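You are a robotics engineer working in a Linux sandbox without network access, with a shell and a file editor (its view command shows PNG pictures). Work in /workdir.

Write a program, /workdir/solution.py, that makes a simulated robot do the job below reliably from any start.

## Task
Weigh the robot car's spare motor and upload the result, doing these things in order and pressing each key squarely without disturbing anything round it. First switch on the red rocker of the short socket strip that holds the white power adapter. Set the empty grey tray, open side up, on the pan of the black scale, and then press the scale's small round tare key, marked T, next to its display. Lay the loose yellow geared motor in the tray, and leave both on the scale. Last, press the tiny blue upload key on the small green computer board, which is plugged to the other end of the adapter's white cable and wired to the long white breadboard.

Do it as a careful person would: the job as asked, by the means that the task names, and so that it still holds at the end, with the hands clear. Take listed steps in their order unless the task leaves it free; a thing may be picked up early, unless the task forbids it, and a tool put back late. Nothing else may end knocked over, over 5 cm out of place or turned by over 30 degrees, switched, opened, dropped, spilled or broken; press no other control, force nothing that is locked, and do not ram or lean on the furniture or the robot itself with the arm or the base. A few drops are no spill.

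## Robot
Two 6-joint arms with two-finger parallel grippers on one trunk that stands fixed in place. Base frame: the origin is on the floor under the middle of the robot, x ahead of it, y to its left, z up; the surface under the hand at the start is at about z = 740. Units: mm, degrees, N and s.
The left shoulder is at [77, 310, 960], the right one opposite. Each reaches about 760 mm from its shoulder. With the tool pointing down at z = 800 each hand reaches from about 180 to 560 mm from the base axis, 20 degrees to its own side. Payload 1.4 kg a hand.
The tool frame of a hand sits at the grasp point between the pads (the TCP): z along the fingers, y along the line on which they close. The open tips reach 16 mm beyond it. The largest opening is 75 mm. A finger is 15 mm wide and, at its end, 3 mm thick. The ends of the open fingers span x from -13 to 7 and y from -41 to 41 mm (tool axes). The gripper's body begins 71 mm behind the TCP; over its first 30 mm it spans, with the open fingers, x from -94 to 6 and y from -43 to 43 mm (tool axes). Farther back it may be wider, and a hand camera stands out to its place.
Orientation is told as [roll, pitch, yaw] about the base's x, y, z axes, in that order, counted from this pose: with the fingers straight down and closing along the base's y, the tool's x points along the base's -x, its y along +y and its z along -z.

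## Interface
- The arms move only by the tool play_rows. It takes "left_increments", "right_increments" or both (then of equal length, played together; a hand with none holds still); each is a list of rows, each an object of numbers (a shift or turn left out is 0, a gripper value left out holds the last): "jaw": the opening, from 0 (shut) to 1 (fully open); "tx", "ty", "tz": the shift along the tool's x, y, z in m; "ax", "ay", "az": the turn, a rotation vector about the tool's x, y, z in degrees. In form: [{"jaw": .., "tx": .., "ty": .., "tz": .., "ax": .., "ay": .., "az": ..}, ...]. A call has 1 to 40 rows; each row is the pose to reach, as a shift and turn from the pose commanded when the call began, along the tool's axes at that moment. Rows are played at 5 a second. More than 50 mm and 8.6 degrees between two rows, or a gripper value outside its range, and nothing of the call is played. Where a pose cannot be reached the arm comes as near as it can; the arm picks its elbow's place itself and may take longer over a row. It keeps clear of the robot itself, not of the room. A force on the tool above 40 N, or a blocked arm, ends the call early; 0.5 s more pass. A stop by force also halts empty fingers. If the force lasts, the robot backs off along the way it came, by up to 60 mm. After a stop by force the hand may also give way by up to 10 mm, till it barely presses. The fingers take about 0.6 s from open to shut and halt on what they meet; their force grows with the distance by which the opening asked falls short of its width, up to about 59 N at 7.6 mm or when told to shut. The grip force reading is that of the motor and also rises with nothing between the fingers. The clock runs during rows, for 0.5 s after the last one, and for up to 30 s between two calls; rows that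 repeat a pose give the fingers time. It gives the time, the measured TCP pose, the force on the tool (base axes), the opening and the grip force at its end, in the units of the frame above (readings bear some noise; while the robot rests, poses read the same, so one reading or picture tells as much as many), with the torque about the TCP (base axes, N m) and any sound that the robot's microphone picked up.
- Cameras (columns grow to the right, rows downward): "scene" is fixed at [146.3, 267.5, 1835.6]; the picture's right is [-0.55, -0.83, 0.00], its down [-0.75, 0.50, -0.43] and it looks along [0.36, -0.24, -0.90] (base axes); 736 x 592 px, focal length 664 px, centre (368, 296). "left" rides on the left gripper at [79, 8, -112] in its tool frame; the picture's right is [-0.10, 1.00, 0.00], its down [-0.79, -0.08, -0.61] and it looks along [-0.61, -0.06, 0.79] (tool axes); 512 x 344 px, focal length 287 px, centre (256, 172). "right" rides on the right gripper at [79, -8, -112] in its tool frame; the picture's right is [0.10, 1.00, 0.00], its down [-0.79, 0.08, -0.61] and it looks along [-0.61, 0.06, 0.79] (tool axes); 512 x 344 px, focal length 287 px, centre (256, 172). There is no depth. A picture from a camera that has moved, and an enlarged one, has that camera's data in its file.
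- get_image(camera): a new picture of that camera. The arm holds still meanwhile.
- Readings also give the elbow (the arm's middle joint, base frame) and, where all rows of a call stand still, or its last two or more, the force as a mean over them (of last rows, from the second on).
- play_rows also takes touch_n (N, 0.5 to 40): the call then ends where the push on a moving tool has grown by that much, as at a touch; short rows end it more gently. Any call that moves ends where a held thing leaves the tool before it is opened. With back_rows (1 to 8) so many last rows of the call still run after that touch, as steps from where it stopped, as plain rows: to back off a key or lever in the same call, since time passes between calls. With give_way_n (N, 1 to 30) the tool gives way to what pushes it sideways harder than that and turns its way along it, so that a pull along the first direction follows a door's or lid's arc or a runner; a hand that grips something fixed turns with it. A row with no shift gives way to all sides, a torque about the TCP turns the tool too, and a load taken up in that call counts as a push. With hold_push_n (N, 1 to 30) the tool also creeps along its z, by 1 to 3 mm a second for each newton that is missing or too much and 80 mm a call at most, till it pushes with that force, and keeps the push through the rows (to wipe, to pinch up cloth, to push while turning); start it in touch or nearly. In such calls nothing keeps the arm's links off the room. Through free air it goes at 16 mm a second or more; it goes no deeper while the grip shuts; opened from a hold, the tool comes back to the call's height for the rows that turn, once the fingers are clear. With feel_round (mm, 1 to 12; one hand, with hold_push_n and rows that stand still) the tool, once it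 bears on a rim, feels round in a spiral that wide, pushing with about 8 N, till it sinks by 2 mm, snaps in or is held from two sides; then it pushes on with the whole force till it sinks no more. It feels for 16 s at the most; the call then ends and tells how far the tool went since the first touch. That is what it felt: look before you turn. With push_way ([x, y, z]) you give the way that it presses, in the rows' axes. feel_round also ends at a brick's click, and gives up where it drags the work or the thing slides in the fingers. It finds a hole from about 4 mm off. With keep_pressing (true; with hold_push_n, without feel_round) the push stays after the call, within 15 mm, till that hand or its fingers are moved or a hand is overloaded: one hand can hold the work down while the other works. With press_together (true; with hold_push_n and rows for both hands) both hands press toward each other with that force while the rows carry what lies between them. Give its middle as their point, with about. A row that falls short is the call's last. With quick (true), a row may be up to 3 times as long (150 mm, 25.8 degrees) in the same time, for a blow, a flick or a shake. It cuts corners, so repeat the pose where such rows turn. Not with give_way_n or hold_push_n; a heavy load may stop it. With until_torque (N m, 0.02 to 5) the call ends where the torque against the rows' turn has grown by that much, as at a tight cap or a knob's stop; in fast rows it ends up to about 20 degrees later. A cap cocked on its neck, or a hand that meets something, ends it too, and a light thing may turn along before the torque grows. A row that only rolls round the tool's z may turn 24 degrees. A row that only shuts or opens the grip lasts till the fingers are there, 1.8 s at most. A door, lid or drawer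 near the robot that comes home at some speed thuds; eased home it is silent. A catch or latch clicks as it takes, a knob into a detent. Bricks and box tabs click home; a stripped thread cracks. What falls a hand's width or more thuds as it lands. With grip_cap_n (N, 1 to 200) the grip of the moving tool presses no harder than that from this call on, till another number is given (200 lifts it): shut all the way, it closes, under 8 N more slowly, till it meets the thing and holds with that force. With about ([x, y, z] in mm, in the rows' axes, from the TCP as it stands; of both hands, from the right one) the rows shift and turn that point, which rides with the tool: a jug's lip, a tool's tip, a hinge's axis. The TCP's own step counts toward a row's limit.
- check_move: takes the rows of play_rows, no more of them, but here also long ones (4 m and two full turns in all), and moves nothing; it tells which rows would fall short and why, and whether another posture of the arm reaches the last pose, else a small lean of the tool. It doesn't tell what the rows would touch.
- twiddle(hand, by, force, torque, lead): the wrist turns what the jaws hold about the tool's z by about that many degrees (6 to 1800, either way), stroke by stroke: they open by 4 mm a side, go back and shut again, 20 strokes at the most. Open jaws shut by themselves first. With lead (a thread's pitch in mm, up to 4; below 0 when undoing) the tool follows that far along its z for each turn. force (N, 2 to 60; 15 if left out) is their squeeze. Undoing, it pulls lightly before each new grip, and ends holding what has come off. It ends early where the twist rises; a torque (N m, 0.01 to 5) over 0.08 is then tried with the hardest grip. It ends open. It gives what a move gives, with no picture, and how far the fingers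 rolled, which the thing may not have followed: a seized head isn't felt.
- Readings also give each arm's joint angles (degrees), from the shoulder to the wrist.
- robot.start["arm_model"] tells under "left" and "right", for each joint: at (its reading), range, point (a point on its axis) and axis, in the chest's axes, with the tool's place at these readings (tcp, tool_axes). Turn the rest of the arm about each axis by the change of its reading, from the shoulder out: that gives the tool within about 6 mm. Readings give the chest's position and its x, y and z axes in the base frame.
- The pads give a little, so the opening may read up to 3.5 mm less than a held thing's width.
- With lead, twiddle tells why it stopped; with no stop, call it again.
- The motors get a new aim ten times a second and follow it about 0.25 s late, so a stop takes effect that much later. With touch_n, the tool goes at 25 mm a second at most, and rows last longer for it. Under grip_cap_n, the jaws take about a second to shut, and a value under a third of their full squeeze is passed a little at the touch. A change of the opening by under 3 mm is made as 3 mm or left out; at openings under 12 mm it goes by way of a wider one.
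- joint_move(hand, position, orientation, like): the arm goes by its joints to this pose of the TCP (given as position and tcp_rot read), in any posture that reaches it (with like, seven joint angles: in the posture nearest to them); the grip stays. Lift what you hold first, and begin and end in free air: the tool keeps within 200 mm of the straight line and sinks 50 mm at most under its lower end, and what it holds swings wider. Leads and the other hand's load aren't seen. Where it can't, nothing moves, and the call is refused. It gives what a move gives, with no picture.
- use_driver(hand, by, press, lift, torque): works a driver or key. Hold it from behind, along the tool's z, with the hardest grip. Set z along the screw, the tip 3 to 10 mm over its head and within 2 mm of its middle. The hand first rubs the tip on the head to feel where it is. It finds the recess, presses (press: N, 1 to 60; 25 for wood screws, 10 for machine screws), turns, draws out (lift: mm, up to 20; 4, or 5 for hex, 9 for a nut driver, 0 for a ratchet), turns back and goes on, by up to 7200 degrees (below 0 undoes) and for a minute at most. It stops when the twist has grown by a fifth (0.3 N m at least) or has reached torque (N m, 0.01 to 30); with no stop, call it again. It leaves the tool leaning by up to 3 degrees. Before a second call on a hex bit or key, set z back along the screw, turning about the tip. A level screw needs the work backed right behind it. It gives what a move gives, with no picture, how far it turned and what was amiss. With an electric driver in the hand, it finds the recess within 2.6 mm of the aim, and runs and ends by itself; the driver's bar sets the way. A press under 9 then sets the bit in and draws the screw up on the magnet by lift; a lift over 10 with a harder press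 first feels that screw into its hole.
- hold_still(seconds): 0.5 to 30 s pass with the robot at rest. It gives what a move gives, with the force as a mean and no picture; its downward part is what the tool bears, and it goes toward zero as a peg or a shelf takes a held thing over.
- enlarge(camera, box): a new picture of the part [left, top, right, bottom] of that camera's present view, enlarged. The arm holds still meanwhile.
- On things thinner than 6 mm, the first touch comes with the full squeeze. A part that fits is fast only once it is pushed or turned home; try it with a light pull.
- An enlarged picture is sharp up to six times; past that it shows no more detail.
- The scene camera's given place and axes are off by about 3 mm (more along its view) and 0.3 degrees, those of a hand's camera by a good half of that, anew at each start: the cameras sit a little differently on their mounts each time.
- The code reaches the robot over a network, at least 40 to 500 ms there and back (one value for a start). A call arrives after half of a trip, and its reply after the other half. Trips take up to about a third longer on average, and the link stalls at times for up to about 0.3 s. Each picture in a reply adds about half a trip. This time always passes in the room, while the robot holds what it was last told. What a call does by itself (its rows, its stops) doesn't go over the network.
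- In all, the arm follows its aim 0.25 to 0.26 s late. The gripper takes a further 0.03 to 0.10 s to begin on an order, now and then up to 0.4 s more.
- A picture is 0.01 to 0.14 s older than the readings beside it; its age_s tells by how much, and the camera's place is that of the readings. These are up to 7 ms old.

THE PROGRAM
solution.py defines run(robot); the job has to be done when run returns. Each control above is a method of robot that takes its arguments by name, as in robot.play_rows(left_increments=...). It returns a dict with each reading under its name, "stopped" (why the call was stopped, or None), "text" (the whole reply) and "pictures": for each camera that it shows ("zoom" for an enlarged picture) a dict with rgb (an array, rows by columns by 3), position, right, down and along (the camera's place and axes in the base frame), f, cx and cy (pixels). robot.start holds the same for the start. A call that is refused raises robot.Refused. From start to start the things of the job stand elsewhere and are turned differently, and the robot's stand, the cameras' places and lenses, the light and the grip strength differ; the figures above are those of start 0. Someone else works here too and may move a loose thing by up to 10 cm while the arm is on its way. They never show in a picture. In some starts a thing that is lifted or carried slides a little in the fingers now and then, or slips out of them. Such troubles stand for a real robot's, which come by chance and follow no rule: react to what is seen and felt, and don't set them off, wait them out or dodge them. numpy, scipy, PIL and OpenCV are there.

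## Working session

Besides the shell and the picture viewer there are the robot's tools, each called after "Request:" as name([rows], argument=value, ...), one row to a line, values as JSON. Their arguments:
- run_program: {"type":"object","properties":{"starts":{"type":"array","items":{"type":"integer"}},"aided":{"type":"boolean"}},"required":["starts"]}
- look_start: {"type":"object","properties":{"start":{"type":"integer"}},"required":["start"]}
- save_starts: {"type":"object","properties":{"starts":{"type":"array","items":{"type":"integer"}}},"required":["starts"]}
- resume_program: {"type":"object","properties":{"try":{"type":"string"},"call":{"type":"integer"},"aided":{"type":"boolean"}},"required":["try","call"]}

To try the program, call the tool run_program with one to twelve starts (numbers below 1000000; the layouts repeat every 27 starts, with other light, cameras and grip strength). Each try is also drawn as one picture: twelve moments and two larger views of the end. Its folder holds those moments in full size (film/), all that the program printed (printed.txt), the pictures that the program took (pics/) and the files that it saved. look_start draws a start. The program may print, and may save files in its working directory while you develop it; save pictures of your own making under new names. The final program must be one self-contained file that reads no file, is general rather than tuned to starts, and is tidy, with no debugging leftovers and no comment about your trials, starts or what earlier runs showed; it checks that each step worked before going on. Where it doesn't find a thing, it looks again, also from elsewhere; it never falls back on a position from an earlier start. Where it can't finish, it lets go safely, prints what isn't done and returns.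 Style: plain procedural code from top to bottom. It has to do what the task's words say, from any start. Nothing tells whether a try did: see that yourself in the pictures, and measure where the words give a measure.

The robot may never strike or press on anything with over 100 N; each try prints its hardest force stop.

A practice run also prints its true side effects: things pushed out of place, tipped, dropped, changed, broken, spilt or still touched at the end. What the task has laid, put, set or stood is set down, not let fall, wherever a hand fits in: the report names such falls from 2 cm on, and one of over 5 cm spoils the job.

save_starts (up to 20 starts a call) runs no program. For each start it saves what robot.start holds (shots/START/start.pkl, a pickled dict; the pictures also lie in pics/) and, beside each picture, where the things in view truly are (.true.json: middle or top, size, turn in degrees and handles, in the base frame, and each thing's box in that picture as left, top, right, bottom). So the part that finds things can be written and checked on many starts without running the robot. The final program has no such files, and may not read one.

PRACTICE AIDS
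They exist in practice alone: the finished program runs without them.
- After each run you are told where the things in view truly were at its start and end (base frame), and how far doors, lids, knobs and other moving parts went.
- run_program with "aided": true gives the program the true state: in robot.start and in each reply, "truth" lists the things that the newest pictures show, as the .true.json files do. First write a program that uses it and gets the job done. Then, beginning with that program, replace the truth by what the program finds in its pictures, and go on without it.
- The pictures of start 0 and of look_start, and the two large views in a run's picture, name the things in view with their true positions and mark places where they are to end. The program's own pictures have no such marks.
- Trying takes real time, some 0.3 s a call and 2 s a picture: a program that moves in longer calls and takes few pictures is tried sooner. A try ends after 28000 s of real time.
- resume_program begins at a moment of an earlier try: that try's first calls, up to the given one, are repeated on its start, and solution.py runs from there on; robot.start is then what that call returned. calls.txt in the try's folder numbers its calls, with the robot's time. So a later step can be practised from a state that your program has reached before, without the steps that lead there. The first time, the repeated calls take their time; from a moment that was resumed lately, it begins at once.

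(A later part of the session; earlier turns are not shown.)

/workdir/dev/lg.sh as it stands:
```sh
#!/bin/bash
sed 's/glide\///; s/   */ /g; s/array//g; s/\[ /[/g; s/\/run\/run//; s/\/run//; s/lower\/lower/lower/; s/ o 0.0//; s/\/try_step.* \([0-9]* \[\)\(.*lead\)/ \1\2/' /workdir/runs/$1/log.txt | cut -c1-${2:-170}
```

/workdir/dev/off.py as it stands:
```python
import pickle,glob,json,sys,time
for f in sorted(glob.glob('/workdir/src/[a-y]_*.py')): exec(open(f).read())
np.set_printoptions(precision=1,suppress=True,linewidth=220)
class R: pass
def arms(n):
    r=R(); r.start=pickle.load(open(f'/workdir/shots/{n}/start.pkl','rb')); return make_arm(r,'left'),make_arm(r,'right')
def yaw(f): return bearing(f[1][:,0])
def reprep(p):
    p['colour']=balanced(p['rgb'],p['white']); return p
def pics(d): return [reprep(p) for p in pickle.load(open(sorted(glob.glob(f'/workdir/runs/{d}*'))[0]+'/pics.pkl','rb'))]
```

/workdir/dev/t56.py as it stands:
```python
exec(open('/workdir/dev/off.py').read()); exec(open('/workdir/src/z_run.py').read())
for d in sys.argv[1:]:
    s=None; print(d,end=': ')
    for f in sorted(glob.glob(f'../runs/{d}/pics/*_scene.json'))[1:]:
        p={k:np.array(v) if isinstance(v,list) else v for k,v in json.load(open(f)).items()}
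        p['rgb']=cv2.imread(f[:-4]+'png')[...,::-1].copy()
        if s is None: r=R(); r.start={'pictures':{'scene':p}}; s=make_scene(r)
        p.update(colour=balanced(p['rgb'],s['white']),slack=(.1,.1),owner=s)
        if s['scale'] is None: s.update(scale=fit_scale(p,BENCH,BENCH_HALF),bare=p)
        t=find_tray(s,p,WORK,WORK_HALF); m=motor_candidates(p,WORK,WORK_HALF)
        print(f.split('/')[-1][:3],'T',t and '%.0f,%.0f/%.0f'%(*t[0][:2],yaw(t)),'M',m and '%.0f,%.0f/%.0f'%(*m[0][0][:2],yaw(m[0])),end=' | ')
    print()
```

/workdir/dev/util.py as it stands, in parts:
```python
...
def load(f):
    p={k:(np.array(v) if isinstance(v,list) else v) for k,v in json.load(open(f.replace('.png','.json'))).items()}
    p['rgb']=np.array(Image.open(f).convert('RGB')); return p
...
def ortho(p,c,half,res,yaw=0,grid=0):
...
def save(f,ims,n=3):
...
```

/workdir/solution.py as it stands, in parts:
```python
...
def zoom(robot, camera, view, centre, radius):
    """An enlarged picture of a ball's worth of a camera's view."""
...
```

View /workdir/dev/a.png

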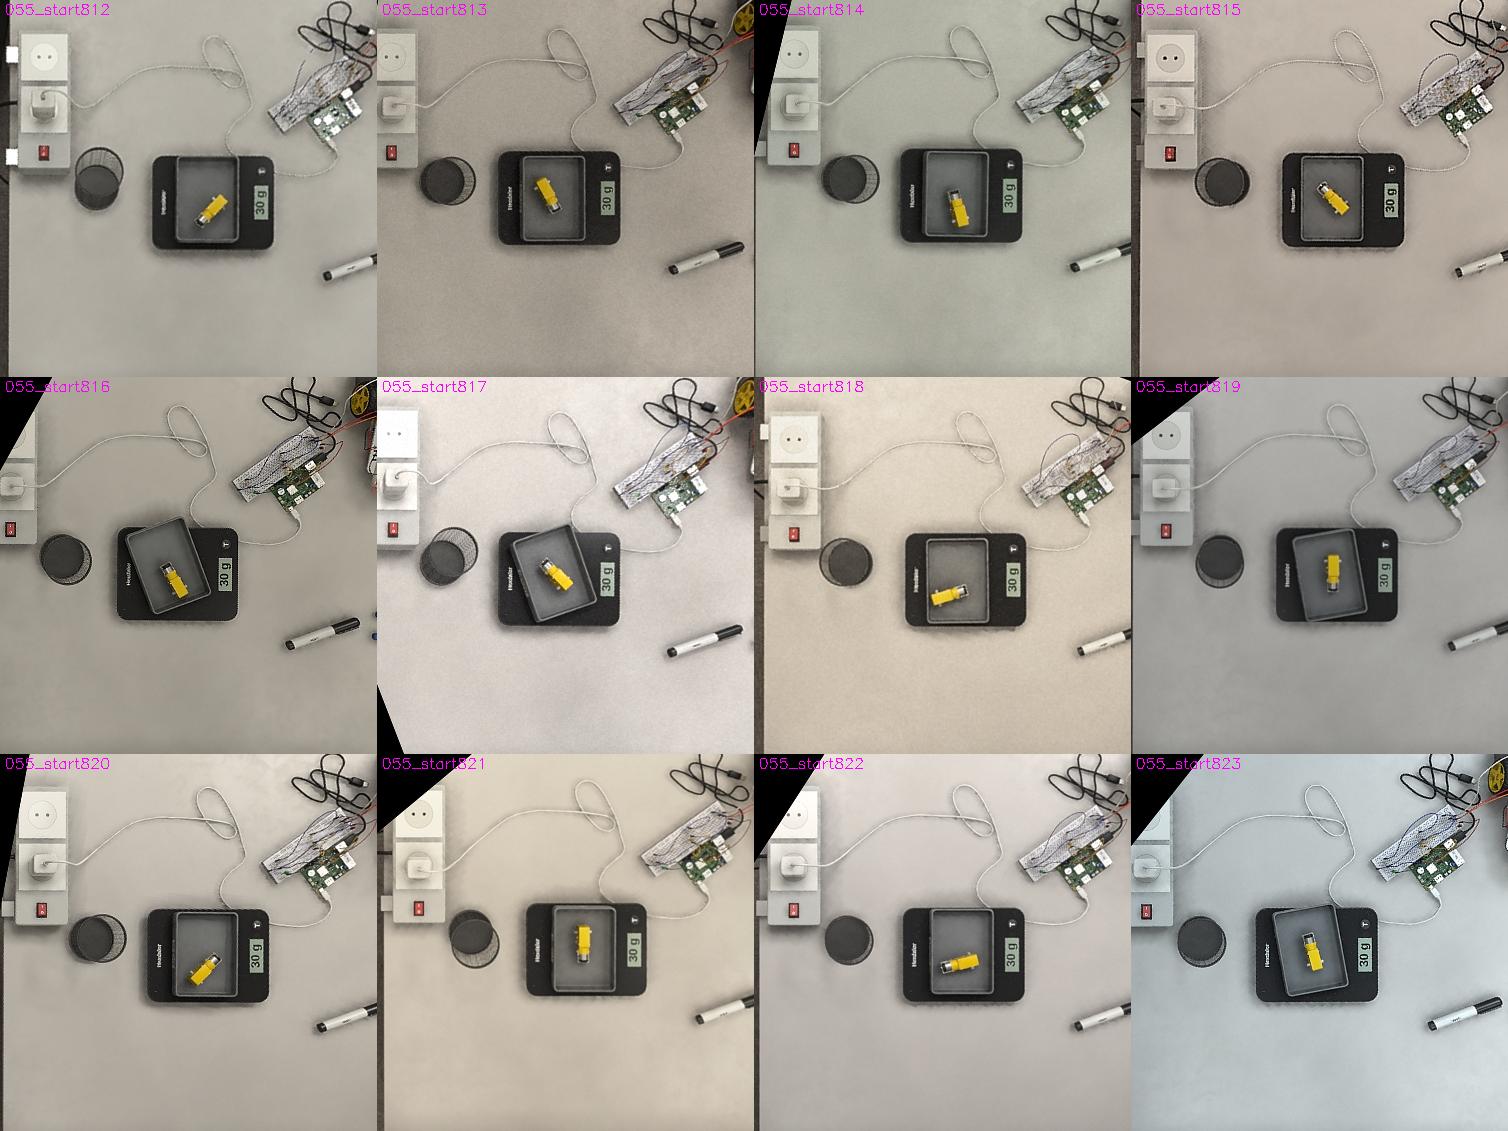

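Request:
run_program(starts=[824,825,826,827,828,829,830,831,832,833,834,835])

```text
start 824: the program ran to its end; ended at 244 s after 188 calls; force stops 0; side effects: none; picture: runs/056_start824/film.png
truly, at the start (base frame, mm): short socket rail switch middle [619.0, 285.0, 784.0], turned to -12.0 degrees (shut -12.0, open 12.0); grey recycling tray middle [304.0, 47.0, 751.0], turned 125.0 degrees; kitchen scale pan top [540.0, -2.0, 758.0], turned 0.0 degrees; kitchen scale tare button middle [595.0, -106.0, 759.0], slid to -0.0 (shut 0.0, open 2.0); geared motor middle [223.0, -195.0, 751.0], turned 130.0 degrees; grey recycling tray floor top [304.0, 47.0, 742.0], turned 125.0 degrees; marker pen middle [430.0, -290.0, 749.0], turned -70.0 degrees; kitchen scale middle [540.0, -20.0, 749.0], turned 0.0 degrees
truly, at the end (base frame, mm): short socket rail switch middle [621.0, 285.0, 784.0], turned to 12.0 degrees (shut -12.0, open 12.0); grey recycling tray middle [543.0, -1.0, 769.0], turned 20.0 degrees; kitchen scale pan top [540.0, -2.0, 758.0], turned 0.0 degrees; kitchen scale tare button middle [595.0, -106.0, 759.0], slid to -0.0 (shut 0.0, open 2.0); geared motor middle [538.0, 1.0, 773.0], turned 15.0 degrees; grey recycling tray floor top [543.0, -1.0, 760.0], turned 20.0 degrees; pliers middle [427.0, -470.0, 748.0], turned -98.0 degrees; marker pen middle [430.0, -290.0, 749.0], turned -70.0 degrees; insulating tape middle [490.0, -640.0, 749.0], turned -90.0 degrees; empty tape core middle [435.0, -705.0, 749.0], turned -90.0 degrees
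truly, parts that move: short socket rail switch turns from -12 (shut) to 12 (open) degrees: -12 at the start, -12 to 12 on the way, 12 at the end; kitchen scale tare button slides from 0 (shut) to 2 (open) mm: -0 at the start, -0 to 2 on the way, -0 at the end; upload button slides from 0 (shut) to 1 (open) mm: -0 at the start, -0 to 1 on the way, -0 at the end
The motor is weighed and the result uploaded.

start 825: the program ran to its end; ended at 311 s after 222 calls; force stops 0; side effects: none; picture: runs/056_start825/film.png
truly, at the start (base frame, mm): short socket rail switch middle [619.0, 235.0, 784.0], turned to -12.0 degrees (shut -12.0, open 12.0); grey recycling tray middle [266.0, -3.0, 751.0], turned -124.0 degrees; kitchen scale pan top [540.0, -52.0, 758.0], turned 0.0 degrees; kitchen scale tare button middle [595.0, -156.0, 759.0], slid to -0.0 (shut 0.0, open 2.0); geared motor middle [283.0, -212.0, 751.0], turned 141.0 degrees; grey recycling tray floor top [266.0, -3.0, 742.0], turned -124.0 degrees; marker pen middle [430.0, -340.0, 749.0], turned -70.0 degrees; kitchen scale middle [540.0, -70.0, 749.0], turned 0.0 degrees
truly, at the end (base frame, mm): short socket rail switch middle [621.0, 235.0, 784.0], turned to 12.0 degrees (shut -12.0, open 12.0); grey recycling tray middle [545.0, -57.0, 769.0], turned 179.0 degrees; kitchen scale pan top [540.0, -52.0, 758.0], turned 0.0 degrees; kitchen scale tare button middle [595.0, -156.0, 759.0], slid to -0.0 (shut 0.0, open 2.0); geared motor middle [517.0, -60.0, 773.0], turned -135.0 degrees; grey recycling tray floor top [545.0, -57.0, 760.0], turned 179.0 degrees; pliers middle [427.0, -520.0, 748.0], turned -98.0 degrees; marker pen middle [430.0, -340.0, 749.0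], turned -70.0 degrees; insulating tape middle [490.0, -690.0, 749.0], turned -90.0 degrees; empty tape core middle [435.0, -755.0, 749.0], turned -90.0 degrees
truly, parts that move: short socket rail switch turns from -12 (shut) to 12 (open) degrees: -12 at the start, -12 to 12 on the way, 12 at the end; kitchen scale tare button slides from 0 (shut) to 2 (open) mm: -0 at the start, -0 to 2 on the way, -0 at the end; upload button slides from 0 (shut) to 1 (open) mm: -0 at the start, -0 to 1 on the way, -0 at the end
Trouble: the right hand camera does not find a thing where it was seen
The motor is weighed and the result uploaded.

start 826: the program ran to its end; ended at 239 s after 190 calls; force stops 0; side effects: none; picture: runs/056_start826/film.png
truly, at the start (base frame, mm): short socket rail switch middle [619.0, 235.0, 784.0], turned to -12.0 degrees (shut -12.0, open 12.0); grey recycling tray middle [256.0, -37.0, 751.0], turned -91.0 degrees; kitchen scale pan top [540.0, -52.0, 758.0], turned 0.0 degrees; kitchen scale tare button middle [595.0, -156.0, 759.0], slid to -0.0 (shut 0.0, open 2.0); geared motor middle [224.0, -220.0, 751.0], turned -131.0 degrees; grey recycling tray floor top [256.0, -37.0, 742.0], turned -91.0 degrees; marker pen middle [430.0, -340.0, 749.0], turned -70.0 degrees; kitchen scale middle [540.0, -70.0, 749.0], turned 0.0 degrees; pliers middle [427.0, -520.0, 748.0], turned -98.0 degrees
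truly, at the end (base frame, mm): short socket rail switch middle [621.0, 235.0, 784.0], turned to 12.0 degrees (shut -12.0, open 12.0); grey recycling tray middle [544.0, -48.0, 769.0], turned -170.0 degrees; kitchen scale pan top [540.0, -52.0, 758.0], turned 0.0 degrees; kitchen scale tare button middle [595.0, -156.0, 759.0], slid to -0.0 (shut 0.0, open 2.0); geared motor middle [546.0, -50.0, 773.0], turned -165.0 degrees; grey recycling tray floor top [544.0, -48.0, 760.0], turned -170.0 degrees; pliers middle [427.0, -520.0, 748.0], turned -98.0 degrees; marker pen middle [430.0, -340.0, 749.0], turned -70.0 degrees; insulating tape middle [490.0, -690.0, 749.0], turned -90.0 degrees; empty tape core middle [435.0, -755.0, 749.0], turned -90.0 degrees
truly, parts that move: short socket rail switch turns from -12 (shut) to 12 (open) degrees: -12 at the start, -12 to 12 on the way, 12 at the end; kitchen scale tare button slides from 0 (shut) to 2 (open) mm: -0 at the start, -0 to 2 on the way, -0 at the end; upload button slides from 0 (shut) to 1 (open) mm: -0 at the start, -0 to 1 on the way, -0 at the end
The motor is weighed and the result uploaded.

start 827: the program ran to its end; ended at 265 s after 218 calls; force stops 0; side effects: none; picture: runs/056_start827/film.png
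truly, at the start (base frame, mm): short socket rail switch middle [619.0, 235.0, 784.0], turned to -12.0 degrees (shut -12.0, open 12.0); grey recycling tray middle [331.0, -3.0, 751.0], turned 131.0 degrees; kitchen scale pan top [540.0, -52.0, 758.0], turned 0.0 degrees; kitchen scale tare button middle [595.0, -156.0, 759.0], slid to -0.0 (shut 0.0, open 2.0); geared motor middle [312.0, -278.0, 751.0], turned 79.0 degrees; grey recycling tray floor top [331.0, -3.0, 742.0], turned 131.0 degrees; marker pen middle [430.0, -340.0, 749.0], turned -70.0 degrees; kitchen scale middle [540.0, -70.0, 749.0], turned 0.0 degrees; pliers middle [427.0, -520.0, 748.0], turned -98.0 degrees
truly, at the end (base frame, mm): short socket rail switch middle [621.0, 235.0, 784.0], turned to 12.0 degrees (shut -12.0, open 12.0); grey recycling tray middle [542.0, -55.0, 769.0], turned -1.0 degrees; kitchen scale pan top [540.0, -52.0, 758.0], turned 0.0 degrees; kitchen scale tare button middle [595.0, -156.0, 759.0], slid to -0.0 (shut 0.0, open 2.0); geared motor middle [522.0, -58.0, 773.0], turned 15.0 degrees; grey recycling tray floor top [542.0, -55.0, 760.0], turned -1.0 degrees; pliers middle [427.0, -520.0, 748.0], turned -98.0 degrees; marker pen middle [430.0, -340.0, 749.0], turned -70.0 degrees; insulating tape middle [490.0, -690.0, 749.0], turned -90.0 degrees; empty tape core middle [435.0, -755.0, 749.0], turned -90.0 degrees
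truly, parts that move: short socket rail switch turns from -12 (shut) to 12 (open) degrees: -12 at the start, -12 to 12 on the way, 12 at the end; kitchen scale tare button slides from 0 (shut) to 2 (open) mm: -0 at the start, -0 to 2 on the way, -0 at the end; upload button slides from 0 (shut) to 1 (open) mm: -0 at the start, -0 to 1 on the way, -0 at the end
Trouble: the right hand camera does not find a thing where it was seen
The motor is weighed and the result uploaded.

start 828: the program ran to its end; ended at 232 s after 182 calls; force stops 0; side effects: none; picture: runs/056_start828/film.png
truly, at the start (base frame, mm): short socket rail switch middle [619.0, 235.0, 784.0], turned to -12.0 degrees (shut -12.0, open 12.0); grey recycling tray middle [253.0, -84.0, 751.0], turned -41.0 degrees; kitchen scale pan top [540.0, -52.0, 758.0], turned 0.0 degrees; kitchen scale tare button middle [595.0, -156.0, 759.0], slid to -0.0 (shut 0.0, open 2.0); geared motor middle [333.0, -210.0, 751.0], turned 71.0 degrees; grey recycling tray floor top [253.0, -84.0, 742.0], turned -41.0 degrees; marker pen middle [430.0, -340.0, 749.0], turned -70.0 degrees; kitchen scale middle [540.0, -70.0, 749.0], turned 0.0 degrees; pliers middle [427.0, -520.0, 748.0], turned -98.0 degrees
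truly, at the end (base frame, mm): short socket rail switch middle [621.0, 235.0, 784.0], turned to 12.0 degrees (shut -12.0, open 12.0); grey recycling tray middle [545.0, -42.0, 769.0], turned 179.0 degrees; kitchen scale pan top [540.0, -52.0, 758.0], turned 0.0 degrees; kitchen scale tare button middle [595.0, -156.0, 759.0], slid to -0.0 (shut 0.0, open 2.0); geared motor middle [523.0, -38.0, 773.0], turned 15.0 degrees; grey recycling tray floor top [545.0, -42.0, 760.0], turned 179.0 degrees; pliers middle [427.0, -520.0, 748.0], turned -98.0 degrees; marker pen middle [430.0, -340.0, 749.0], turned -70.0 degrees; insulating tape middle [490.0, -690.0, 749.0], turned -90.0 degrees; empty tape core middle [435.0, -755.0, 749.0], turned -90.0 degrees
truly, parts that move: short socket rail switch turns from -12 (shut) to 12 (open) degrees: -12 at the start, -12 to 12 on the way, 12 at the end; kitchen scale tare button slides from 0 (shut) to 2 (open) mm: -0 at the start, -0 to 2 on the way, -0 at the end; upload button slides from 0 (shut) to 1 (open) mm: -0 at the start, -0 to 1 on the way, -0 at the end
The motor is weighed and the result uploaded.

start 829: the program ran to its end; ended at 252 s after 189 calls; force stops 0; side effects: none; picture: runs/056_start829/film.png
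truly, at the start (base frame, mm): short socket rail switch middle [619.0, 285.0, 784.0], turned to -12.0 degrees (shut -12.0, open 12.0); grey recycling tray middle [269.0, 22.0, 751.0], turned -115.0 degrees; kitchen scale pan top [540.0, -2.0, 758.0], turned 0.0 degrees; kitchen scale tare button middle [595.0, -106.0, 759.0], slid to -0.0 (shut 0.0, open 2.0); geared motor middle [356.0, -124.0, 751.0], turned 48.0 degrees; grey recycling tray floor top [269.0, 22.0, 742.0], turned -115.0 degrees; marker pen middle [430.0, -290.0, 749.0], turned -70.0 degrees; kitchen scale middle [540.0, -20.0, 749.0], turned 0.0 degrees; pliers middle [427.0, -470.0, 748.0], turned -98.0 degrees
truly, at the end (base frame, mm): short socket rail switch middle [621.0, 285.0, 784.0], turned to 12.0 degrees (shut -12.0, open 12.0); grey recycling tray middle [543.0, -9.0, 769.0], turned 0.0 degrees; kitchen scale pan top [540.0, -2.0, 758.0], turned 0.0 degrees; kitchen scale tare button middle [595.0, -106.0, 759.0], slid to -0.0 (shut 0.0, open 2.0); geared motor middle [539.0, -14.0, 773.0], turned 90.0 degrees; grey recycling tray floor top [543.0, -9.0, 760.0], turned 0.0 degrees; pliers middle [427.0, -470.0, 748.0], turned -98.0 degrees; marker pen middle [430.0, -290.0, 749.0], turned -70.0 degrees; insulating tape middle [490.0, -640.0, 749.0], turned -90.0 degrees; empty tape core middle [435.0, -705.0, 749.0], turned -90.0 degrees
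truly, parts that move: short socket rail switch turns from -12 (shut) to 12 (open) degrees: -12 at the start, -12 to 12 on the way, 12 at the end; kitchen scale tare button slides from 0 (shut) to 2 (open) mm: -0 at the start, -0 to 2 on the way, -0 at the end; tester plunger slides from 0 (shut) to 8 (open) mm: -0 at the start, -0 to -0 on the way, -0 at the end; upload button slides from 0 (shut) to 1 (open) mm: -0 at the start, -0 to 0.5 on the way, -0 at the end
The motor is weighed and the result uploaded.

start 830: the program ran to its end; ended at 307 s after 216 calls; force stops 0; side effects: none; picture: runs/056_start830/film.png
truly, at the start (base frame, mm): short socket rail switch middle [619.0, 285.0, 784.0], turned to -12.0 degrees (shut -12.0, open 12.0); grey recycling tray middle [264.0, 75.0, 751.0], turned -145.0 degrees; kitchen scale pan top [540.0, -2.0, 758.0], turned 0.0 degrees; kitchen scale tare button middle [595.0, -106.0, 759.0], slid to -0.0 (shut 0.0, open 2.0); geared motor middle [246.0, -87.0, 751.0], turned -175.0 degrees; grey recycling tray floor top [264.0, 75.0, 742.0], turned -145.0 degrees; marker pen middle [430.0, -290.0, 749.0], turned -70.0 degrees; kitchen scale middle [540.0, -20.0, 749.0], turned 0.0 degrees; pliers middle [427.0, -470.0, 748.0], turned -98.0 degrees
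truly, at the end (base frame, mm): short socket rail switch middle [621.0, 285.0, 784.0], turned to 12.0 degrees (shut -12.0, open 12.0); grey recycling tray middle [539.0, 0.0, 769.0], turned 20.0 degrees; kitchen scale pan top [540.0, -2.0, 758.0], turned 0.0 degrees; kitchen scale tare button middle [595.0, -106.0, 759.0], slid to -0.0 (shut 0.0, open 2.0); geared motor middle [507.0, -6.0, 773.0], turned 15.0 degrees; grey recycling tray floor top [539.0, 0.0, 760.0], turned 20.0 degrees; pliers middle [427.0, -470.0, 748.0], turned -98.0 degrees; marker pen middle [430.0, -290.0, 749.0], turned -70.0 degrees; insulating tape middle [490.0, -640.0, 749.0], turned -90.0 degrees; empty tape core middle [435.0, -705.0, 749.0], turned -90.0 degrees
truly, parts that move: short socket rail switch turns from -12 (shut) to 12 (open) degrees: -12 at the start, -12 to 12 on the way, 12 at the end; kitchen scale tare button slides from 0 (shut) to 2 (open) mm: -0 at the start, -0 to 2 on the way, -0 at the end; upload button slides from 0 (shut) to 1 (open) mm: -0 at the start, -0 to 1 on the way, -0 at the end
Trouble: the right hand camera does not find a thing where it was seen
The motor is weighed and the result uploaded.

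start 831: the program ran to its end; ended at 302 s after 185 calls; force stops 0; side effects: none; picture: runs/056_start831/film.png
truly, at the start (base frame, mm): short socket rail switch middle [619.0, 235.0, 784.0], turned to -12.0 degrees (shut -12.0, open 12.0); grey recycling tray middle [349.0, 61.0, 751.0], turned 105.0 degrees; kitchen scale pan top [540.0, -52.0, 758.0], turned 0.0 degrees; kitchen scale tare button middle [595.0, -156.0, 759.0], slid to -0.0 (shut 0.0, open 2.0); geared motor middle [307.0, -181.0, 751.0], turned 52.0 degrees; grey recycling tray floor top [349.0, 61.0, 742.0], turned 105.0 degrees; marker pen middle [430.0, -340.0, 749.0], turned -70.0 degrees; kitchen scale middle [540.0, -70.0, 749.0], turned 0.0 degrees
truly, at the end (base frame, mm): short socket rail switch middle [621.0, 235.0, 784.0], turned to 12.0 degrees (shut -12.0, open 12.0); grey recycling tray middle [544.0, -57.0, 769.0], turned 9.0 degrees; kitchen scale pan top [540.0, -52.0, 758.0], turned 0.0 degrees; kitchen scale tare button middle [595.0, -156.0, 759.0], slid to -0.0 (shut 0.0, open 2.0); geared motor middle [539.0, -56.0, 773.0], turned 90.0 degrees; grey recycling tray floor top [544.0, -57.0, 760.0], turned 9.0 degrees; pliers middle [427.0, -520.0, 748.0], turned -98.0 degrees; marker pen middle [430.0, -340.0, 749.0], turned -70.0 degrees; insulating tape middle [490.0, -690.0, 749.0], turned -90.0 degrees; empty tape core middle [435.0, -755.0, 749.0], turned -90.0 degrees
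truly, parts that move: short socket rail switch turns from -12 (shut) to 12 (open) degrees: -12 at the start, -12 to 12 on the way, 12 at the end; kitchen scale tare button slides from 0 (shut) to 2 (open) mm: -0 at the start, -0 to 2 on the way, -0 at the end; upload button slides from 0 (shut) to 1 (open) mm: -0 at the start, -0 to 1 on the way, -0 at the end
The motor is weighed and the result uploaded.

start 832: the program ran to its end; ended at 261 s after 195 calls; force stops 0; side effects: none; picture: runs/056_start832/film.png
truly, at the start (base frame, mm): short socket rail switch middle [619.0, 235.0, 784.0], turned to -12.0 degrees (shut -12.0, open 12.0); grey recycling tray middle [279.0, -36.0, 751.0], turned 153.0 degrees; kitchen scale pan top [540.0, -52.0, 758.0], turned 0.0 degrees; kitchen scale tare button middle [595.0, -156.0, 759.0], slid to -0.0 (shut 0.0, open 2.0); geared motor middle [241.0, -240.0, 751.0], turned -155.0 degrees; grey recycling tray floor top [279.0, -36.0, 742.0], turned 153.0 degrees; marker pen middle [430.0, -340.0, 749.0], turned -70.0 degrees; kitchen scale middle [540.0, -70.0, 749.0], turned 0.0 degrees; pliers middle [427.0, -520.0, 748.0], turned -98.0 degrees
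truly, at the end (base frame, mm): short socket rail switch middle [621.0, 235.0, 784.0], turned to 12.0 degrees (shut -12.0, open 12.0); grey recycling tray middle [544.0, -51.0, 769.0], turned 0.0 degrees; kitchen scale pan top [540.0, -52.0, 758.0], turned 0.0 degrees; kitchen scale tare button middle [595.0, -156.0, 759.0], slid to -0.0 (shut 0.0, open 2.0); geared motor middle [525.0, -52.0, 773.0], turned -165.0 degrees; grey recycling tray floor top [544.0, -51.0, 760.0], turned 0.0 degrees; pliers middle [427.0, -520.0, 748.0], turned -98.0 degrees; marker pen middle [430.0, -340.0, 749.0], turned -70.0 degrees; insulating tape middle [490.0, -690.0, 749.0], turned -90.0 degrees; empty tape core middle [435.0, -755.0, 749.0], turned -90.0 degrees
truly, parts that move: short socket rail switch turns from -12 (shut) to 12 (open) degrees: -12 at the start, -12 to 12 on the way, 12 at the end; kitchen scale tare button slides from 0 (shut) to 2 (open) mm: -0 at the start, -0 to 2 on the way, -0 at the end; upload button slides from 0 (shut) to 1 (open) mm: -0 at the start, -0 to 1 on the way, -0 at the end
The motor is weighed and the result uploaded.

start 833: the program ran to its end; ended at 349 s after 222 calls; force stops 0; side effects: none; picture: runs/056_start833/film.png
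truly, at the start (base frame, mm): short socket rail switch middle [619.0, 285.0, 784.0], turned to -12.0 degrees (shut -12.0, open 12.0); grey recycling tray middle [296.0, 72.0, 751.0], turned 111.0 degrees; kitchen scale pan top [540.0, -2.0, 758.0], turned 0.0 degrees; kitchen scale tare button middle [595.0, -106.0, 759.0], slid to -0.0 (shut 0.0, open 2.0); geared motor middle [372.0, -127.0, 751.0], turned 96.0 degrees; grey recycling tray floor top [296.0, 72.0, 742.0], turned 111.0 degrees; marker pen middle [430.0, -290.0, 749.0], turned -70.0 degrees; kitchen scale middle [540.0, -20.0, 749.0], turned 0.0 degrees; pliers middle [427.0, -470.0, 748.0], turned -98.0 degrees
truly, at the end (base frame, mm): short socket rail switch middle [621.0, 285.0, 784.0], turned to 12.0 degrees (shut -12.0, open 12.0); grey recycling tray middle [543.0, -2.0, 769.0], turned 20.0 degrees; kitchen scale pan top [540.0, -2.0, 758.0], turned 0.0 degrees; kitchen scale tare button middle [595.0, -106.0, 759.0], slid to -0.0 (shut 0.0, open 2.0); geared motor middle [535.0, -3.0, 773.0], turned 105.0 degrees; grey recycling tray floor top [543.0, -2.0, 760.0], turned 20.0 degrees; pliers middle [427.0, -470.0, 748.0], turned -98.0 degrees; marker pen middle [430.0, -290.0, 749.0], turned -70.0 degrees; insulating tape middle [490.0, -640.0, 749.0], turned -90.0 degrees; empty tape core middle [435.0, -705.0, 749.0], turned -90.0 degrees
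truly, parts that move: short socket rail switch turns from -12 (shut) to 12 (open) degrees: -12 at the start, -12 to 12 on the way, 12 at the end; kitchen scale tare button slides from 0 (shut) to 2 (open) mm: -0 at the start, -0 to 2 on the way, -0 at the end; upload button slides from 0 (shut) to 1 (open) mm: -0 at the start, -0 to 1 on the way, -0 at the end
Trouble: the right hand camera does not find a thing where it was seen
The motor is weighed and the result uploaded.

start 834: the program ran to its end; ended at 275 s after 187 calls; force stops 0; side effects: none; picture: runs/056_start834/film.png
truly, at the start (base frame, mm): short socket rail switch middle [619.0, 285.0, 784.0], turned to -12.0 degrees (shut -12.0, open 12.0); grey recycling tray middle [289.0, 18.0, 751.0], turned 172.0 degrees; kitchen scale pan top [540.0, -2.0, 758.0], turned 0.0 degrees; kitchen scale tare button middle [595.0, -106.0, 759.0], slid to -0.0 (shut 0.0, open 2.0); geared motor middle [362.0, -200.0, 751.0], turned -158.0 degrees; grey recycling tray floor top [289.0, 18.0, 742.0], turned 172.0 degrees; marker pen middle [430.0, -290.0, 749.0], turned -70.0 degrees; kitchen scale middle [540.0, -20.0, 749.0], turned 0.0 degrees
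truly, at the end (base frame, mm): short socket rail switch middle [621.0, 285.0, 784.0], turned to 12.0 degrees (shut -12.0, open 12.0); grey recycling tray middle [553.0, -7.0, 769.0], turned 10.0 degrees; kitchen scale pan top [540.0, -2.0, 758.0], turned 0.0 degrees; kitchen scale tare button middle [595.0, -106.0, 759.0], slid to -0.0 (shut 0.0, open 2.0); geared motor middle [548.0, -10.0, 773.0], turned 135.0 degrees; grey recycling tray floor top [553.0, -7.0, 760.0], turned 10.0 degrees; pliers middle [427.0, -470.0, 748.0], turned -98.0 degrees; marker pen middle [430.0, -290.0, 749.0], turned -70.0 degrees; insulating tape middle [490.0, -640.0, 749.0], turned -90.0 degrees; empty tape core middle [435.0, -705.0, 749.0], turned -90.0 degrees
truly, parts that move: short socket rail switch turns from -12 (shut) to 12 (open) degrees: -12 at the start, -12 to 12 on the way, 12 at the end; kitchen scale tare button slides from 0 (shut) to 2 (open) mm: -0 at the start, -0 to 2 on the way, -0 at the end; upload button slides from 0 (shut) to 1 (open) mm: -0 at the start, -0 to 1 on the way, -0 at the end
The motor is weighed and the result uploaded.

start 835: the program ran to its end; ended at 245 s after 184 calls; force stops 0; side effects: none; picture: runs/056_start835/film.png
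truly, at the start (base frame, mm): short socket rail switch middle [669.0, 185.0, 784.0], turned to -12.0 degrees (shut -12.0, open 12.0); grey recycling tray middle [399.0, -4.0, 751.0], turned -2.0 degrees; kitchen scale pan top [590.0, -102.0, 758.0], turned 0.0 degrees; kitchen scale tare button middle [645.0, -206.0, 759.0], slid to -0.0 (shut 0.0, open 2.0); geared motor middle [309.0, -240.0, 751.0], turned -34.0 degrees; grey recycling tray floor top [399.0, -4.0, 742.0], turned -2.0 degrees; kitchen scale middle [590.0, -120.0, 749.0], turned 0.0 degrees; marker pen middle [480.0, -390.0, 749.0], turned -70.0 degrees
truly, at the end (base frame, mm): short socket rail switch middle [671.0, 185.0, 784.0], turned to 12.0 degrees (shut -12.0, open 12.0); grey recycling tray middle [594.0, -100.0, 769.0], turned 0.0 degrees; kitchen scale pan top [590.0, -102.0, 758.0], turned 0.0 degrees; kitchen scale tare button middle [645.0, -206.0, 759.0], slid to -0.0 (shut 0.0, open 2.0); geared motor middle [563.0, -102.0, 773.0], turned -179.0 degrees; grey recycling tray floor top [594.0, -100.0, 760.0], turned 0.0 degrees; marker pen middle [480.0, -390.0, 749.0], turned -70.0 degrees; pliers middle [477.0, -570.0, 748.0], turned -98.0 degrees
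truly, parts that move: short socket rail switch turns from -12 (shut) to 12 (open) degrees: -12 at the start, -12 to 12 on the way, 12 at the end; kitchen scale tare button slides from 0 (shut) to 2 (open) mm: -0 at the start, -0 to 2 on the way, -0 at the end; upload button slides from 0 (shut) to 1 (open) mm: -0 at the start, -0 to 1 on the way, -0 at the end
The motor is weighed and the result uploaded.
```

```bash
cd /workdir; ls runs/056_start829 runs/056_start829/film; tail -32 runs/056_start829/calls.txt | cut -c1-220; cd dev;  python3 t56.py 056_start825 056_start827 056_start830 056_start833
```

```text
runs/056_start829:
calls.txt
film
film.png
pics
printed.txt
solution.py

runs/056_start829/film:
00_0s.png
01_13s.png
02_35s.png
03_46s.png
04_70s.png
05_89s.png
06_111s.png
07_132s.png
08_159s.png
09_189s.png
10_225s.png
11_252s.png
158 210.9 s play_rows
159 212.5 s joint_move
160 212.7 s get_image
161 216.0 s enlarge
162 216.4 s enlarge
163 216.7 s enlarge
164 219.2 s joint_move
165 221.3 s play_rows
166 222.7 s hold_still
167 222.8 s enlarge
168 224.7 s play_rows
169 226.6 s play_rows
170 228.0 s hold_still
171 228.1 s enlarge
172 229.6 s play_rows
173 230.5 s play_rows
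174 231.6 s play_rows
175 232.8 s play_rows
176 233.7 s play_rows
177 234.8 s play_rows
178 235.6 s play_rows
179 236.7 s play_rows
180 237.8 s play_rows
181 238.8 s play_rows
182 239.9 s play_rows
183 241.4 s play_rows
184 243.7 s play_rows
185 245.5 s play_rows
186 247.7 s play_rows
187 249.1 s joint_move
188 249.3 s get_image
189 251.6 s enlarge
056_start825: 002 T 262,-5/56 M 282,-215/-127 | 041 T 262,-5/56 M 282,-215/-126 | 077 T 320,68/56 M 282,-215/-126 | 130 T 538,-60/0 M 282,-215/-126 | 162 T 538,-60/0 M 282,-215/-126 | 206 T 540,-60/0 M 523,-67/-45 | 255 T 540,-60/0 M 523,-67/-45 | 
056_start827: 002 T 330,2/132 M 312,-270/169 | 047 T 330,2/132 M 311,-270/168 | 085 T 245,2/132 M 311,-270/171 | 140 T 550,-48/0 M 311,-270/169 | 169 T 550,-48/0 M 311,-270/171 | 213 T 542,-48/0 M 522,-48/107 | 248 T 542,-48/0 M 520,-48/99 | 
056_start830: 002 T 262,78/36 M 247,-87/-90 | 046 T 262,78/36 M 247,-87/-90 | 084 T 262,78/36 M 247,-87/-90 | 142 T 538,0/20 M 247,-87/-90 | 172 T 538,0/20 M 246,-87/-87 | 220 T 538,2/20 M 506,-7/107 | 250 T 538,2/20 M 506,-7/107 | 
056_start833: 002 T 300,82/112 M 377,-117/-173 | 047 T 300,82/112 M 377,-117/-172 | 087 T 248,135/112 M 377,-117/-173 | 144 T 542,8/20 M 377,-117/-173 | 181 T 542,8/20 M 377,-117/-172 | 224 T 545,10/20 M 540,-2/-159 | 257 T 545,10/20 M 540,-2/-162 | 
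```

```bash
cd /workdir/dev; ls ../runs/056_start829/pics | grep png | tail -8; for r in 037 039 046 048; do for d in ../runs/${r}_*; do [ -f $d/log.txt ] && ./lg.sh $(basename $d) 200 | awk '/STEP upload/,0' | grep -n "LOWERED\|push\|click" | cut -c1-190 | tail -4; done; done 2>/dev/null | tail -28
```

```text
189_scene.png
190_zoom.png
191_zoom.png
192_zoom.png
196_zoom.png
201_zoom.png
219_scene.png
220_zoom.png
44: LOWERED True [0.3 -0.1 -1.7]
46:620.0 r push/press/upload 2 [0.7 -0.6 -2.8] lead [0.07 1.54 0.85 0.87 -0.39 0.12] F [-0.6 -0.6 2.5] heard: click
47:621.4 r push/press/upload 4 [0.5 -0.4 -4.2] lead [0.01 2.8 1.16 3.53 -1.13 0.64] F [-10.2 -0.6 6.5] 
29:262.3 r swing/lower 2 [0.6 -0.1 -1.7] lead [0.11 1.4 -0.07 0.21 0.31 0.07] F [-4.7 -1.1 3.4] heard: click
30: LOWERED True [0.6 -0.1 -1.7]
32:264.2 r push/press/upload 4 [-0. 0.5 -2.7] lead [-0.01 2.43 0.95 1.99 -0.86 0.35] F [-1.3 0.1 6.2] 
33:266.6 r press/upload 8 [7.6 -1.5 20. ] lead [0.16 -0.84 -0.33 0.14 -0.04 -0.03] F [-2.1 -0.8 -1.1] heard: click
24:235.2 r swing/lower 2 [-0.3 0.5 -2.2] lead [0.11 0.87 -0.13 0.11 0.21 -0.15] F [-9.4 -2.4 2.3] heard: click
25: LOWERED True [-0.3 0.5 -2.2]
27:236.8 r push/press/upload 4 [-1.1 0.6 -2.4] lead [0.07 2.29 0.27 2.38 -0.67 0.35] F [0.1 0.6 5. ] 
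```

```bash
cd /workdir; cat > dev/probe.py <<'E'
def run(robot):
    t = robot.start['text'].splitlines()
    print(' | '.join(l for l in t if l.startswith(('right_pos', 'right_force', 'heard', 'time'))))
    r = robot.enlarge(camera='right', box=[186, 90, 326, 184])
    print([{k: x[k] for k in ('name', 'centre', 'now') if k in x} for x in r.get('truth', []) if 'upload' in x['name']] if isinstance(r.get('truth'), list) else r.get('truth'))
    robot.enlarge(camera='scene', box=[0, 0, 736, 592])
E
cp dev/probe.py solution.py
```

```text
(no output)
```

Request:
resume_program(try="056_start829", call=183, aided=true)

```text
start 829: the program ran to its end; ended at 242 s after 2 calls; force stops 0; side effects: computer is still touched; picture: runs/057_start829/film.png
truly, at the start (base frame, mm): short socket rail switch middle [619.0, 285.0, 784.0], turned to -12.0 degrees (shut -12.0, open 12.0); grey recycling tray middle [269.0, 22.0, 751.0], turned -115.0 degrees; kitchen scale pan top [540.0, -2.0, 758.0], turned 0.0 degrees; kitchen scale tare button middle [595.0, -106.0, 759.0], slid to -0.0 (shut 0.0, open 2.0); geared motor middle [356.0, -124.0, 751.0], turned 48.0 degrees; grey recycling tray floor top [269.0, 22.0, 742.0], turned -115.0 degrees; marker pen middle [430.0, -290.0, 749.0], turned -70.0 degrees; kitchen scale middle [540.0, -20.0, 749.0], turned 0.0 degrees; pliers middle [427.0, -470.0, 748.0], turned -98.0 degrees
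truly, at the end (base frame, mm): short socket rail switch middle [621.0, 285.0, 784.0], turned to 12.0 degrees (shut -12.0, open 12.0); grey recycling tray middle [543.0, -9.0, 769.0], turned 0.0 degrees; kitchen scale pan top [540.0, -2.0, 758.0], turned 0.0 degrees; kitchen scale tare button middle [595.0, -106.0, 759.0], slid to -0.0 (shut 0.0, open 2.0); geared motor middle [539.0, -14.0, 773.0], turned 90.0 degrees; grey recycling tray floor top [543.0, -9.0, 760.0], turned 0.0 degrees; upload button middle [702.0, -269.0, 751.0], slid to -0.0 (shut 0.0, open 1.0); single-board computer middle [701.0, -243.0, 750.0], turned -54.0 degrees; computer power plug middle [651.0, -238.0, 744.0], turned -54.0 degrees; flat data plug middle [750.0, -277.0, 754.0], turned 36.0 degrees; jumper wire middle [741.0, -252.0, 800.0]; jumper wire middle [721.0, -224.0, 810.0]; indicator light middle [740.0, -207.0, 760.0], turned -54.0 degrees; indicator light middle [770.0, -275.0, 760.0], turned -54.0 degrees; long breadboard middle [740.0, -205.0, 751.0], turned -54.0 degrees; jumper wire middle [736.0, -205.0, 802.0]
truly, parts that move: short socket rail switch turns from -12 (shut) to 12 (open) degrees: -12 at the start, -12 to 12 on the way, 12 at the end; kitchen scale tare button slides from 0 (shut) to 2 (open) mm: -0 at the start, -0 to 2 on the way, -0 at the end; tester plunger slides from 0 (shut) to 8 (open) mm: -0 at the start, -0 to -0 on the way, -0 at the end; upload button slides from 0 (shut) to 1 (open) mm: -0 at the start, -0 to -0 on the way, -0 at the end
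time_s: 241.4 | right_position: [686.8, -268.5, 761.0] | right_force: [-1.2, -1.0, 3.5] | heard: click
[{'name': 'upload button', 'centre': [702.0, -269.0, 751.0], 'now': -0.0}]
```

Request:
resume_program(try="056_start829", call=184, aided=true)

```text
start 829: the program ran to its end; ended at 244 s after 2 calls; force stops 0; side effects: none; picture: runs/058_start829/film.png
truly, at the start (base frame, mm): short socket rail switch middle [619.0, 285.0, 784.0], turned to -12.0 degrees (shut -12.0, open 12.0); grey recycling tray middle [269.0, 22.0, 751.0], turned -115.0 degrees; kitchen scale pan top [540.0, -2.0, 758.0], turned 0.0 degrees; kitchen scale tare button middle [595.0, -106.0, 759.0], slid to -0.0 (shut 0.0, open 2.0); geared motor middle [356.0, -124.0, 751.0], turned 48.0 degrees; grey recycling tray floor top [269.0, 22.0, 742.0], turned -115.0 degrees; marker pen middle [430.0, -290.0, 749.0], turned -70.0 degrees; kitchen scale middle [540.0, -20.0, 749.0], turned 0.0 degrees; pliers middle [427.0, -470.0, 748.0], turned -98.0 degrees
truly, at the end (base frame, mm): short socket rail switch middle [621.0, 285.0, 784.0], turned to 12.0 degrees (shut -12.0, open 12.0); grey recycling tray middle [543.0, -9.0, 769.0], turned 0.0 degrees; kitchen scale pan top [540.0, -2.0, 758.0], turned 0.0 degrees; kitchen scale tare button middle [595.0, -106.0, 759.0], slid to -0.0 (shut 0.0, open 2.0); geared motor middle [539.0, -14.0, 773.0], turned 90.0 degrees; grey recycling tray floor top [543.0, -9.0, 760.0], turned 0.0 degrees; upload button middle [702.0, -269.0, 751.0], slid to -0.0 (shut 0.0, open 1.0); jumper wire middle [741.0, -253.0, 800.0]; single-board computer middle [702.0, -243.0, 750.0], turned -53.0 degrees; jumper wire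 middle [721.0, -224.0, 810.0]; flat data plug middle [751.0, -277.0, 754.0], turned 37.0 degrees; computer power plug middle [651.0, -239.0, 744.0], turned -53.0 degrees; jumper wire middle [736.0, -205.0, 802.0]; indicator light middle [770.0, -275.0, 760.0], turned -54.0 degrees; indicator light middle [740.0, -207.0, 760.0], turned -54.0 degrees; long breadboard middle [740.0, -205.0, 751.0], turned -54.0 degrees
truly, parts that move: short socket rail switch turns from -12 (shut) to 12 (open) degrees: -12 at the start, -12 to 12 on the way, 12 at the end; kitchen scale tare button slides from 0 (shut) to 2 (open) mm: -0 at the start, -0 to -0 on the way, -0 at the end; upload button slides from 0 (shut) to 1 (open) mm: -0 at the start, -0 to -0 on the way, -0 at the end
time_s: 243.7 | right_position: [696.8, -268.6, 790.0] | right_force: [6.0, 0.4, -2.2]
[{'name': 'upload button', 'centre': [702.0, -269.0, 751.0], 'now': -0.0}]
```

Request:
resume_program(try="056_start829", call=182, aided=true)

```text
start 829: the program ran to its end; ended at 240 s after 2 calls; force stops 0; side effects: upload key is still touched; picture: runs/059_start829/film.png
truly, at the start (base frame, mm): short socket rail switch middle [619.0, 285.0, 784.0], turned to -12.0 degrees (shut -12.0, open 12.0); grey recycling tray middle [269.0, 22.0, 751.0], turned -115.0 degrees; kitchen scale pan top [540.0, -2.0, 758.0], turned 0.0 degrees; kitchen scale tare button middle [595.0, -106.0, 759.0], slid to -0.0 (shut 0.0, open 2.0); geared motor middle [356.0, -124.0, 751.0], turned 48.0 degrees; grey recycling tray floor top [269.0, 22.0, 742.0], turned -115.0 degrees; marker pen middle [430.0, -290.0, 749.0], turned -70.0 degrees; kitchen scale middle [540.0, -20.0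, 749.0], turned 0.0 degrees; pliers middle [427.0, -470.0, 748.0], turned -98.0 degrees
truly, at the end (base frame, mm): short socket rail switch middle [621.0, 285.0, 784.0], turned to 12.0 degrees (shut -12.0, open 12.0); grey recycling tray middle [543.0, -9.0, 769.0], turned 0.0 degrees; kitchen scale pan top [540.0, -2.0, 758.0], turned 0.0 degrees; kitchen scale tare button middle [595.0, -106.0, 759.0], slid to -0.0 (shut 0.0, open 2.0); geared motor middle [539.0, -14.0, 773.0], turned 90.0 degrees; grey recycling tray floor top [543.0, -9.0, 760.0], turned 0.0 degrees; single-board computer middle [701.0, -243.0, 750.0], turned -54.0 degrees; computer power plug middle [651.0, -238.0, 744.0], turned -54.0 degrees; flat data plug middle [750.0, -277.0, 754.0], turned 36.0 degrees; jumper wire middle [741.0, -252.0, 800.0]; jumper wire middle [721.0, -223.0, 810.0]; indicator light middle [770.0, -275.0, 760.0], turned -54.0 degrees; indicator light middle [740.0, -207.0, 760.0], turned -54.0 degrees; long breadboard middle [740.0, -205.0, 751.0], turned -54.0 degrees; jumper wire middle [736.0, -205.0, 802.0]; jumper wire middle [742.0, -194.0, 812.0]
truly, parts that move: short socket rail switch turns from -12 (shut) to 12 (open) degrees: -12 at the start, -12 to 12 on the way, 12 at the end; kitchen scale tare button slides from 0 (shut) to 2 (open) mm: -0 at the start, -0 to 2 on the way, -0 at the end; tester plunger slides from 0 (shut) to 8 (open) mm: -0 at the start, -0 to -0 on the way, -0 at the end; upload button slides from 0 (shut) to 1 (open) mm: 0.4 at the start, 0.4 to 0.4 on the way, 0.4 at the end
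time_s: 239.9 | right_position: [690.8, -269.8, 768.3] | right_force: [-9.4, -1.8, 2.7] | heard: click
[{'name': 'upload button', 'centre': [702.0, -269.0, 751.0], 'now': 0.4}]
```

Request:
resume_program(try="056_start829", call=185, aided=true)

```text
start 829: the program ran to its end; ended at 246 s after 2 calls; force stops 0; side effects: none; picture: runs/060_start829/film.png
truly, at the start (base frame, mm): short socket rail switch middle [619.0, 285.0, 784.0], turned to -12.0 degrees (shut -12.0, open 12.0); grey recycling tray middle [269.0, 22.0, 751.0], turned -115.0 degrees; kitchen scale pan top [540.0, -2.0, 758.0], turned 0.0 degrees; kitchen scale tare button middle [595.0, -106.0, 759.0], slid to -0.0 (shut 0.0, open 2.0); geared motor middle [356.0, -124.0, 751.0], turned 48.0 degrees; grey recycling tray floor top [269.0, 22.0, 742.0], turned -115.0 degrees; marker pen middle [430.0, -290.0, 749.0], turned -70.0 degrees; kitchen scale middle [540.0, -20.0, 749.0], turned 0.0 degrees; pliers middle [427.0, -470.0, 748.0], turned -98.0 degrees
truly, at the end (base frame, mm): short socket rail switch middle [621.0, 285.0, 784.0], turned to 12.0 degrees (shut -12.0, open 12.0); grey recycling tray middle [543.0, -9.0, 769.0], turned 0.0 degrees; kitchen scale pan top [540.0, -2.0, 758.0], turned 0.0 degrees; kitchen scale tare button middle [595.0, -106.0, 759.0], slid to -0.0 (shut 0.0, open 2.0); geared motor middle [539.0, -14.0, 773.0], turned 90.0 degrees; grey recycling tray floor top [543.0, -9.0, 760.0], turned 0.0 degrees; upload button middle [702.0, -269.0, 751.0], slid to -0.0 (shut 0.0, open 1.0); jumper wire middle [741.0, -253.0, 800.0]; jumper wire middle [721.0, -224.0, 810.0]; jumper wire middle [736.0, -205.0, 802.0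]; single-board computer middle [702.0, -243.0, 750.0], turned -53.0 degrees; jumper wire middle [742.0, -194.0, 812.0]; flat data plug middle [751.0, -277.0, 754.0], turned 37.0 degrees; indicator light middle [770.0, -275.0, 760.0], turned -54.0 degrees; computer power plug middle [651.0, -239.0, 744.0], turned -53.0 degrees; jumper wire middle [802.0, -294.0, 828.0]
truly, parts that move: short socket rail switch turns from -12 (shut) to 12 (open) degrees: -12 at the start, -12 to 12 on the way, 12 at the end; kitchen scale tare button slides from 0 (shut) to 2 (open) mm: -0 at the start, -0 to -0 on the way, -0 at the end; upload button slides from 0 (shut) to 1 (open) mm: -0 at the start, -0 to -0 on the way, -0 at the end
time_s: 245.5 | right_position: [696.6, -268.6, 827.7] | right_force: [-3.0, -1.0, -2.2]
[{'name': 'upload button', 'centre': [702.0, -269.0, 751.0], 'now': -0.0}]
```

```bash
cd /workdir; cp dev/final_v4.py solution.py; cd dev; ls ../runs/059_start829/pics ../runs/057_start829/pics | grep png; python3 - <<'E'
import cv2,glob,numpy as np
from util import save,load,ortho
ims=[]
for f in ['../runs/056_start829/pics/201_zoom.png',sorted(glob.glob('../runs/059_start829/pics/*zoom.png'))[-2],sorted(glob.glob('../runs/057_start829/pics/*zoom.png'))[-2],sorted(glob.glob('../runs/058_start829/pics/*zoom.png'))[-2]]:
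    im=cv2.imread(f)[...,::-1].copy(); im=cv2.resize(im,(512,344)); cv2.putText(im,f[8:],(4,14),0,.5,(255,0,255),1); ims.append(im)
for d in ('056_start829','056_start830','056_start833','056_start834'):
    fs=sorted(glob.glob(f'../runs/{d}/pics/*_scene.png'))
    row=[ortho(load(f),[750,-240,760],70,0.55,-90) for f in (fs[-2],fs[-1])]
    im=np.hstack(row).copy(); cv2.putText(im,d+' before / after',(4,14),0,.5,(255,0,255),1); ims.append(im)
save('a.png',ims,2)
E
```

```text
216_zoom.png
217_zoom.png
215_zoom.png
216_zoom.png
```

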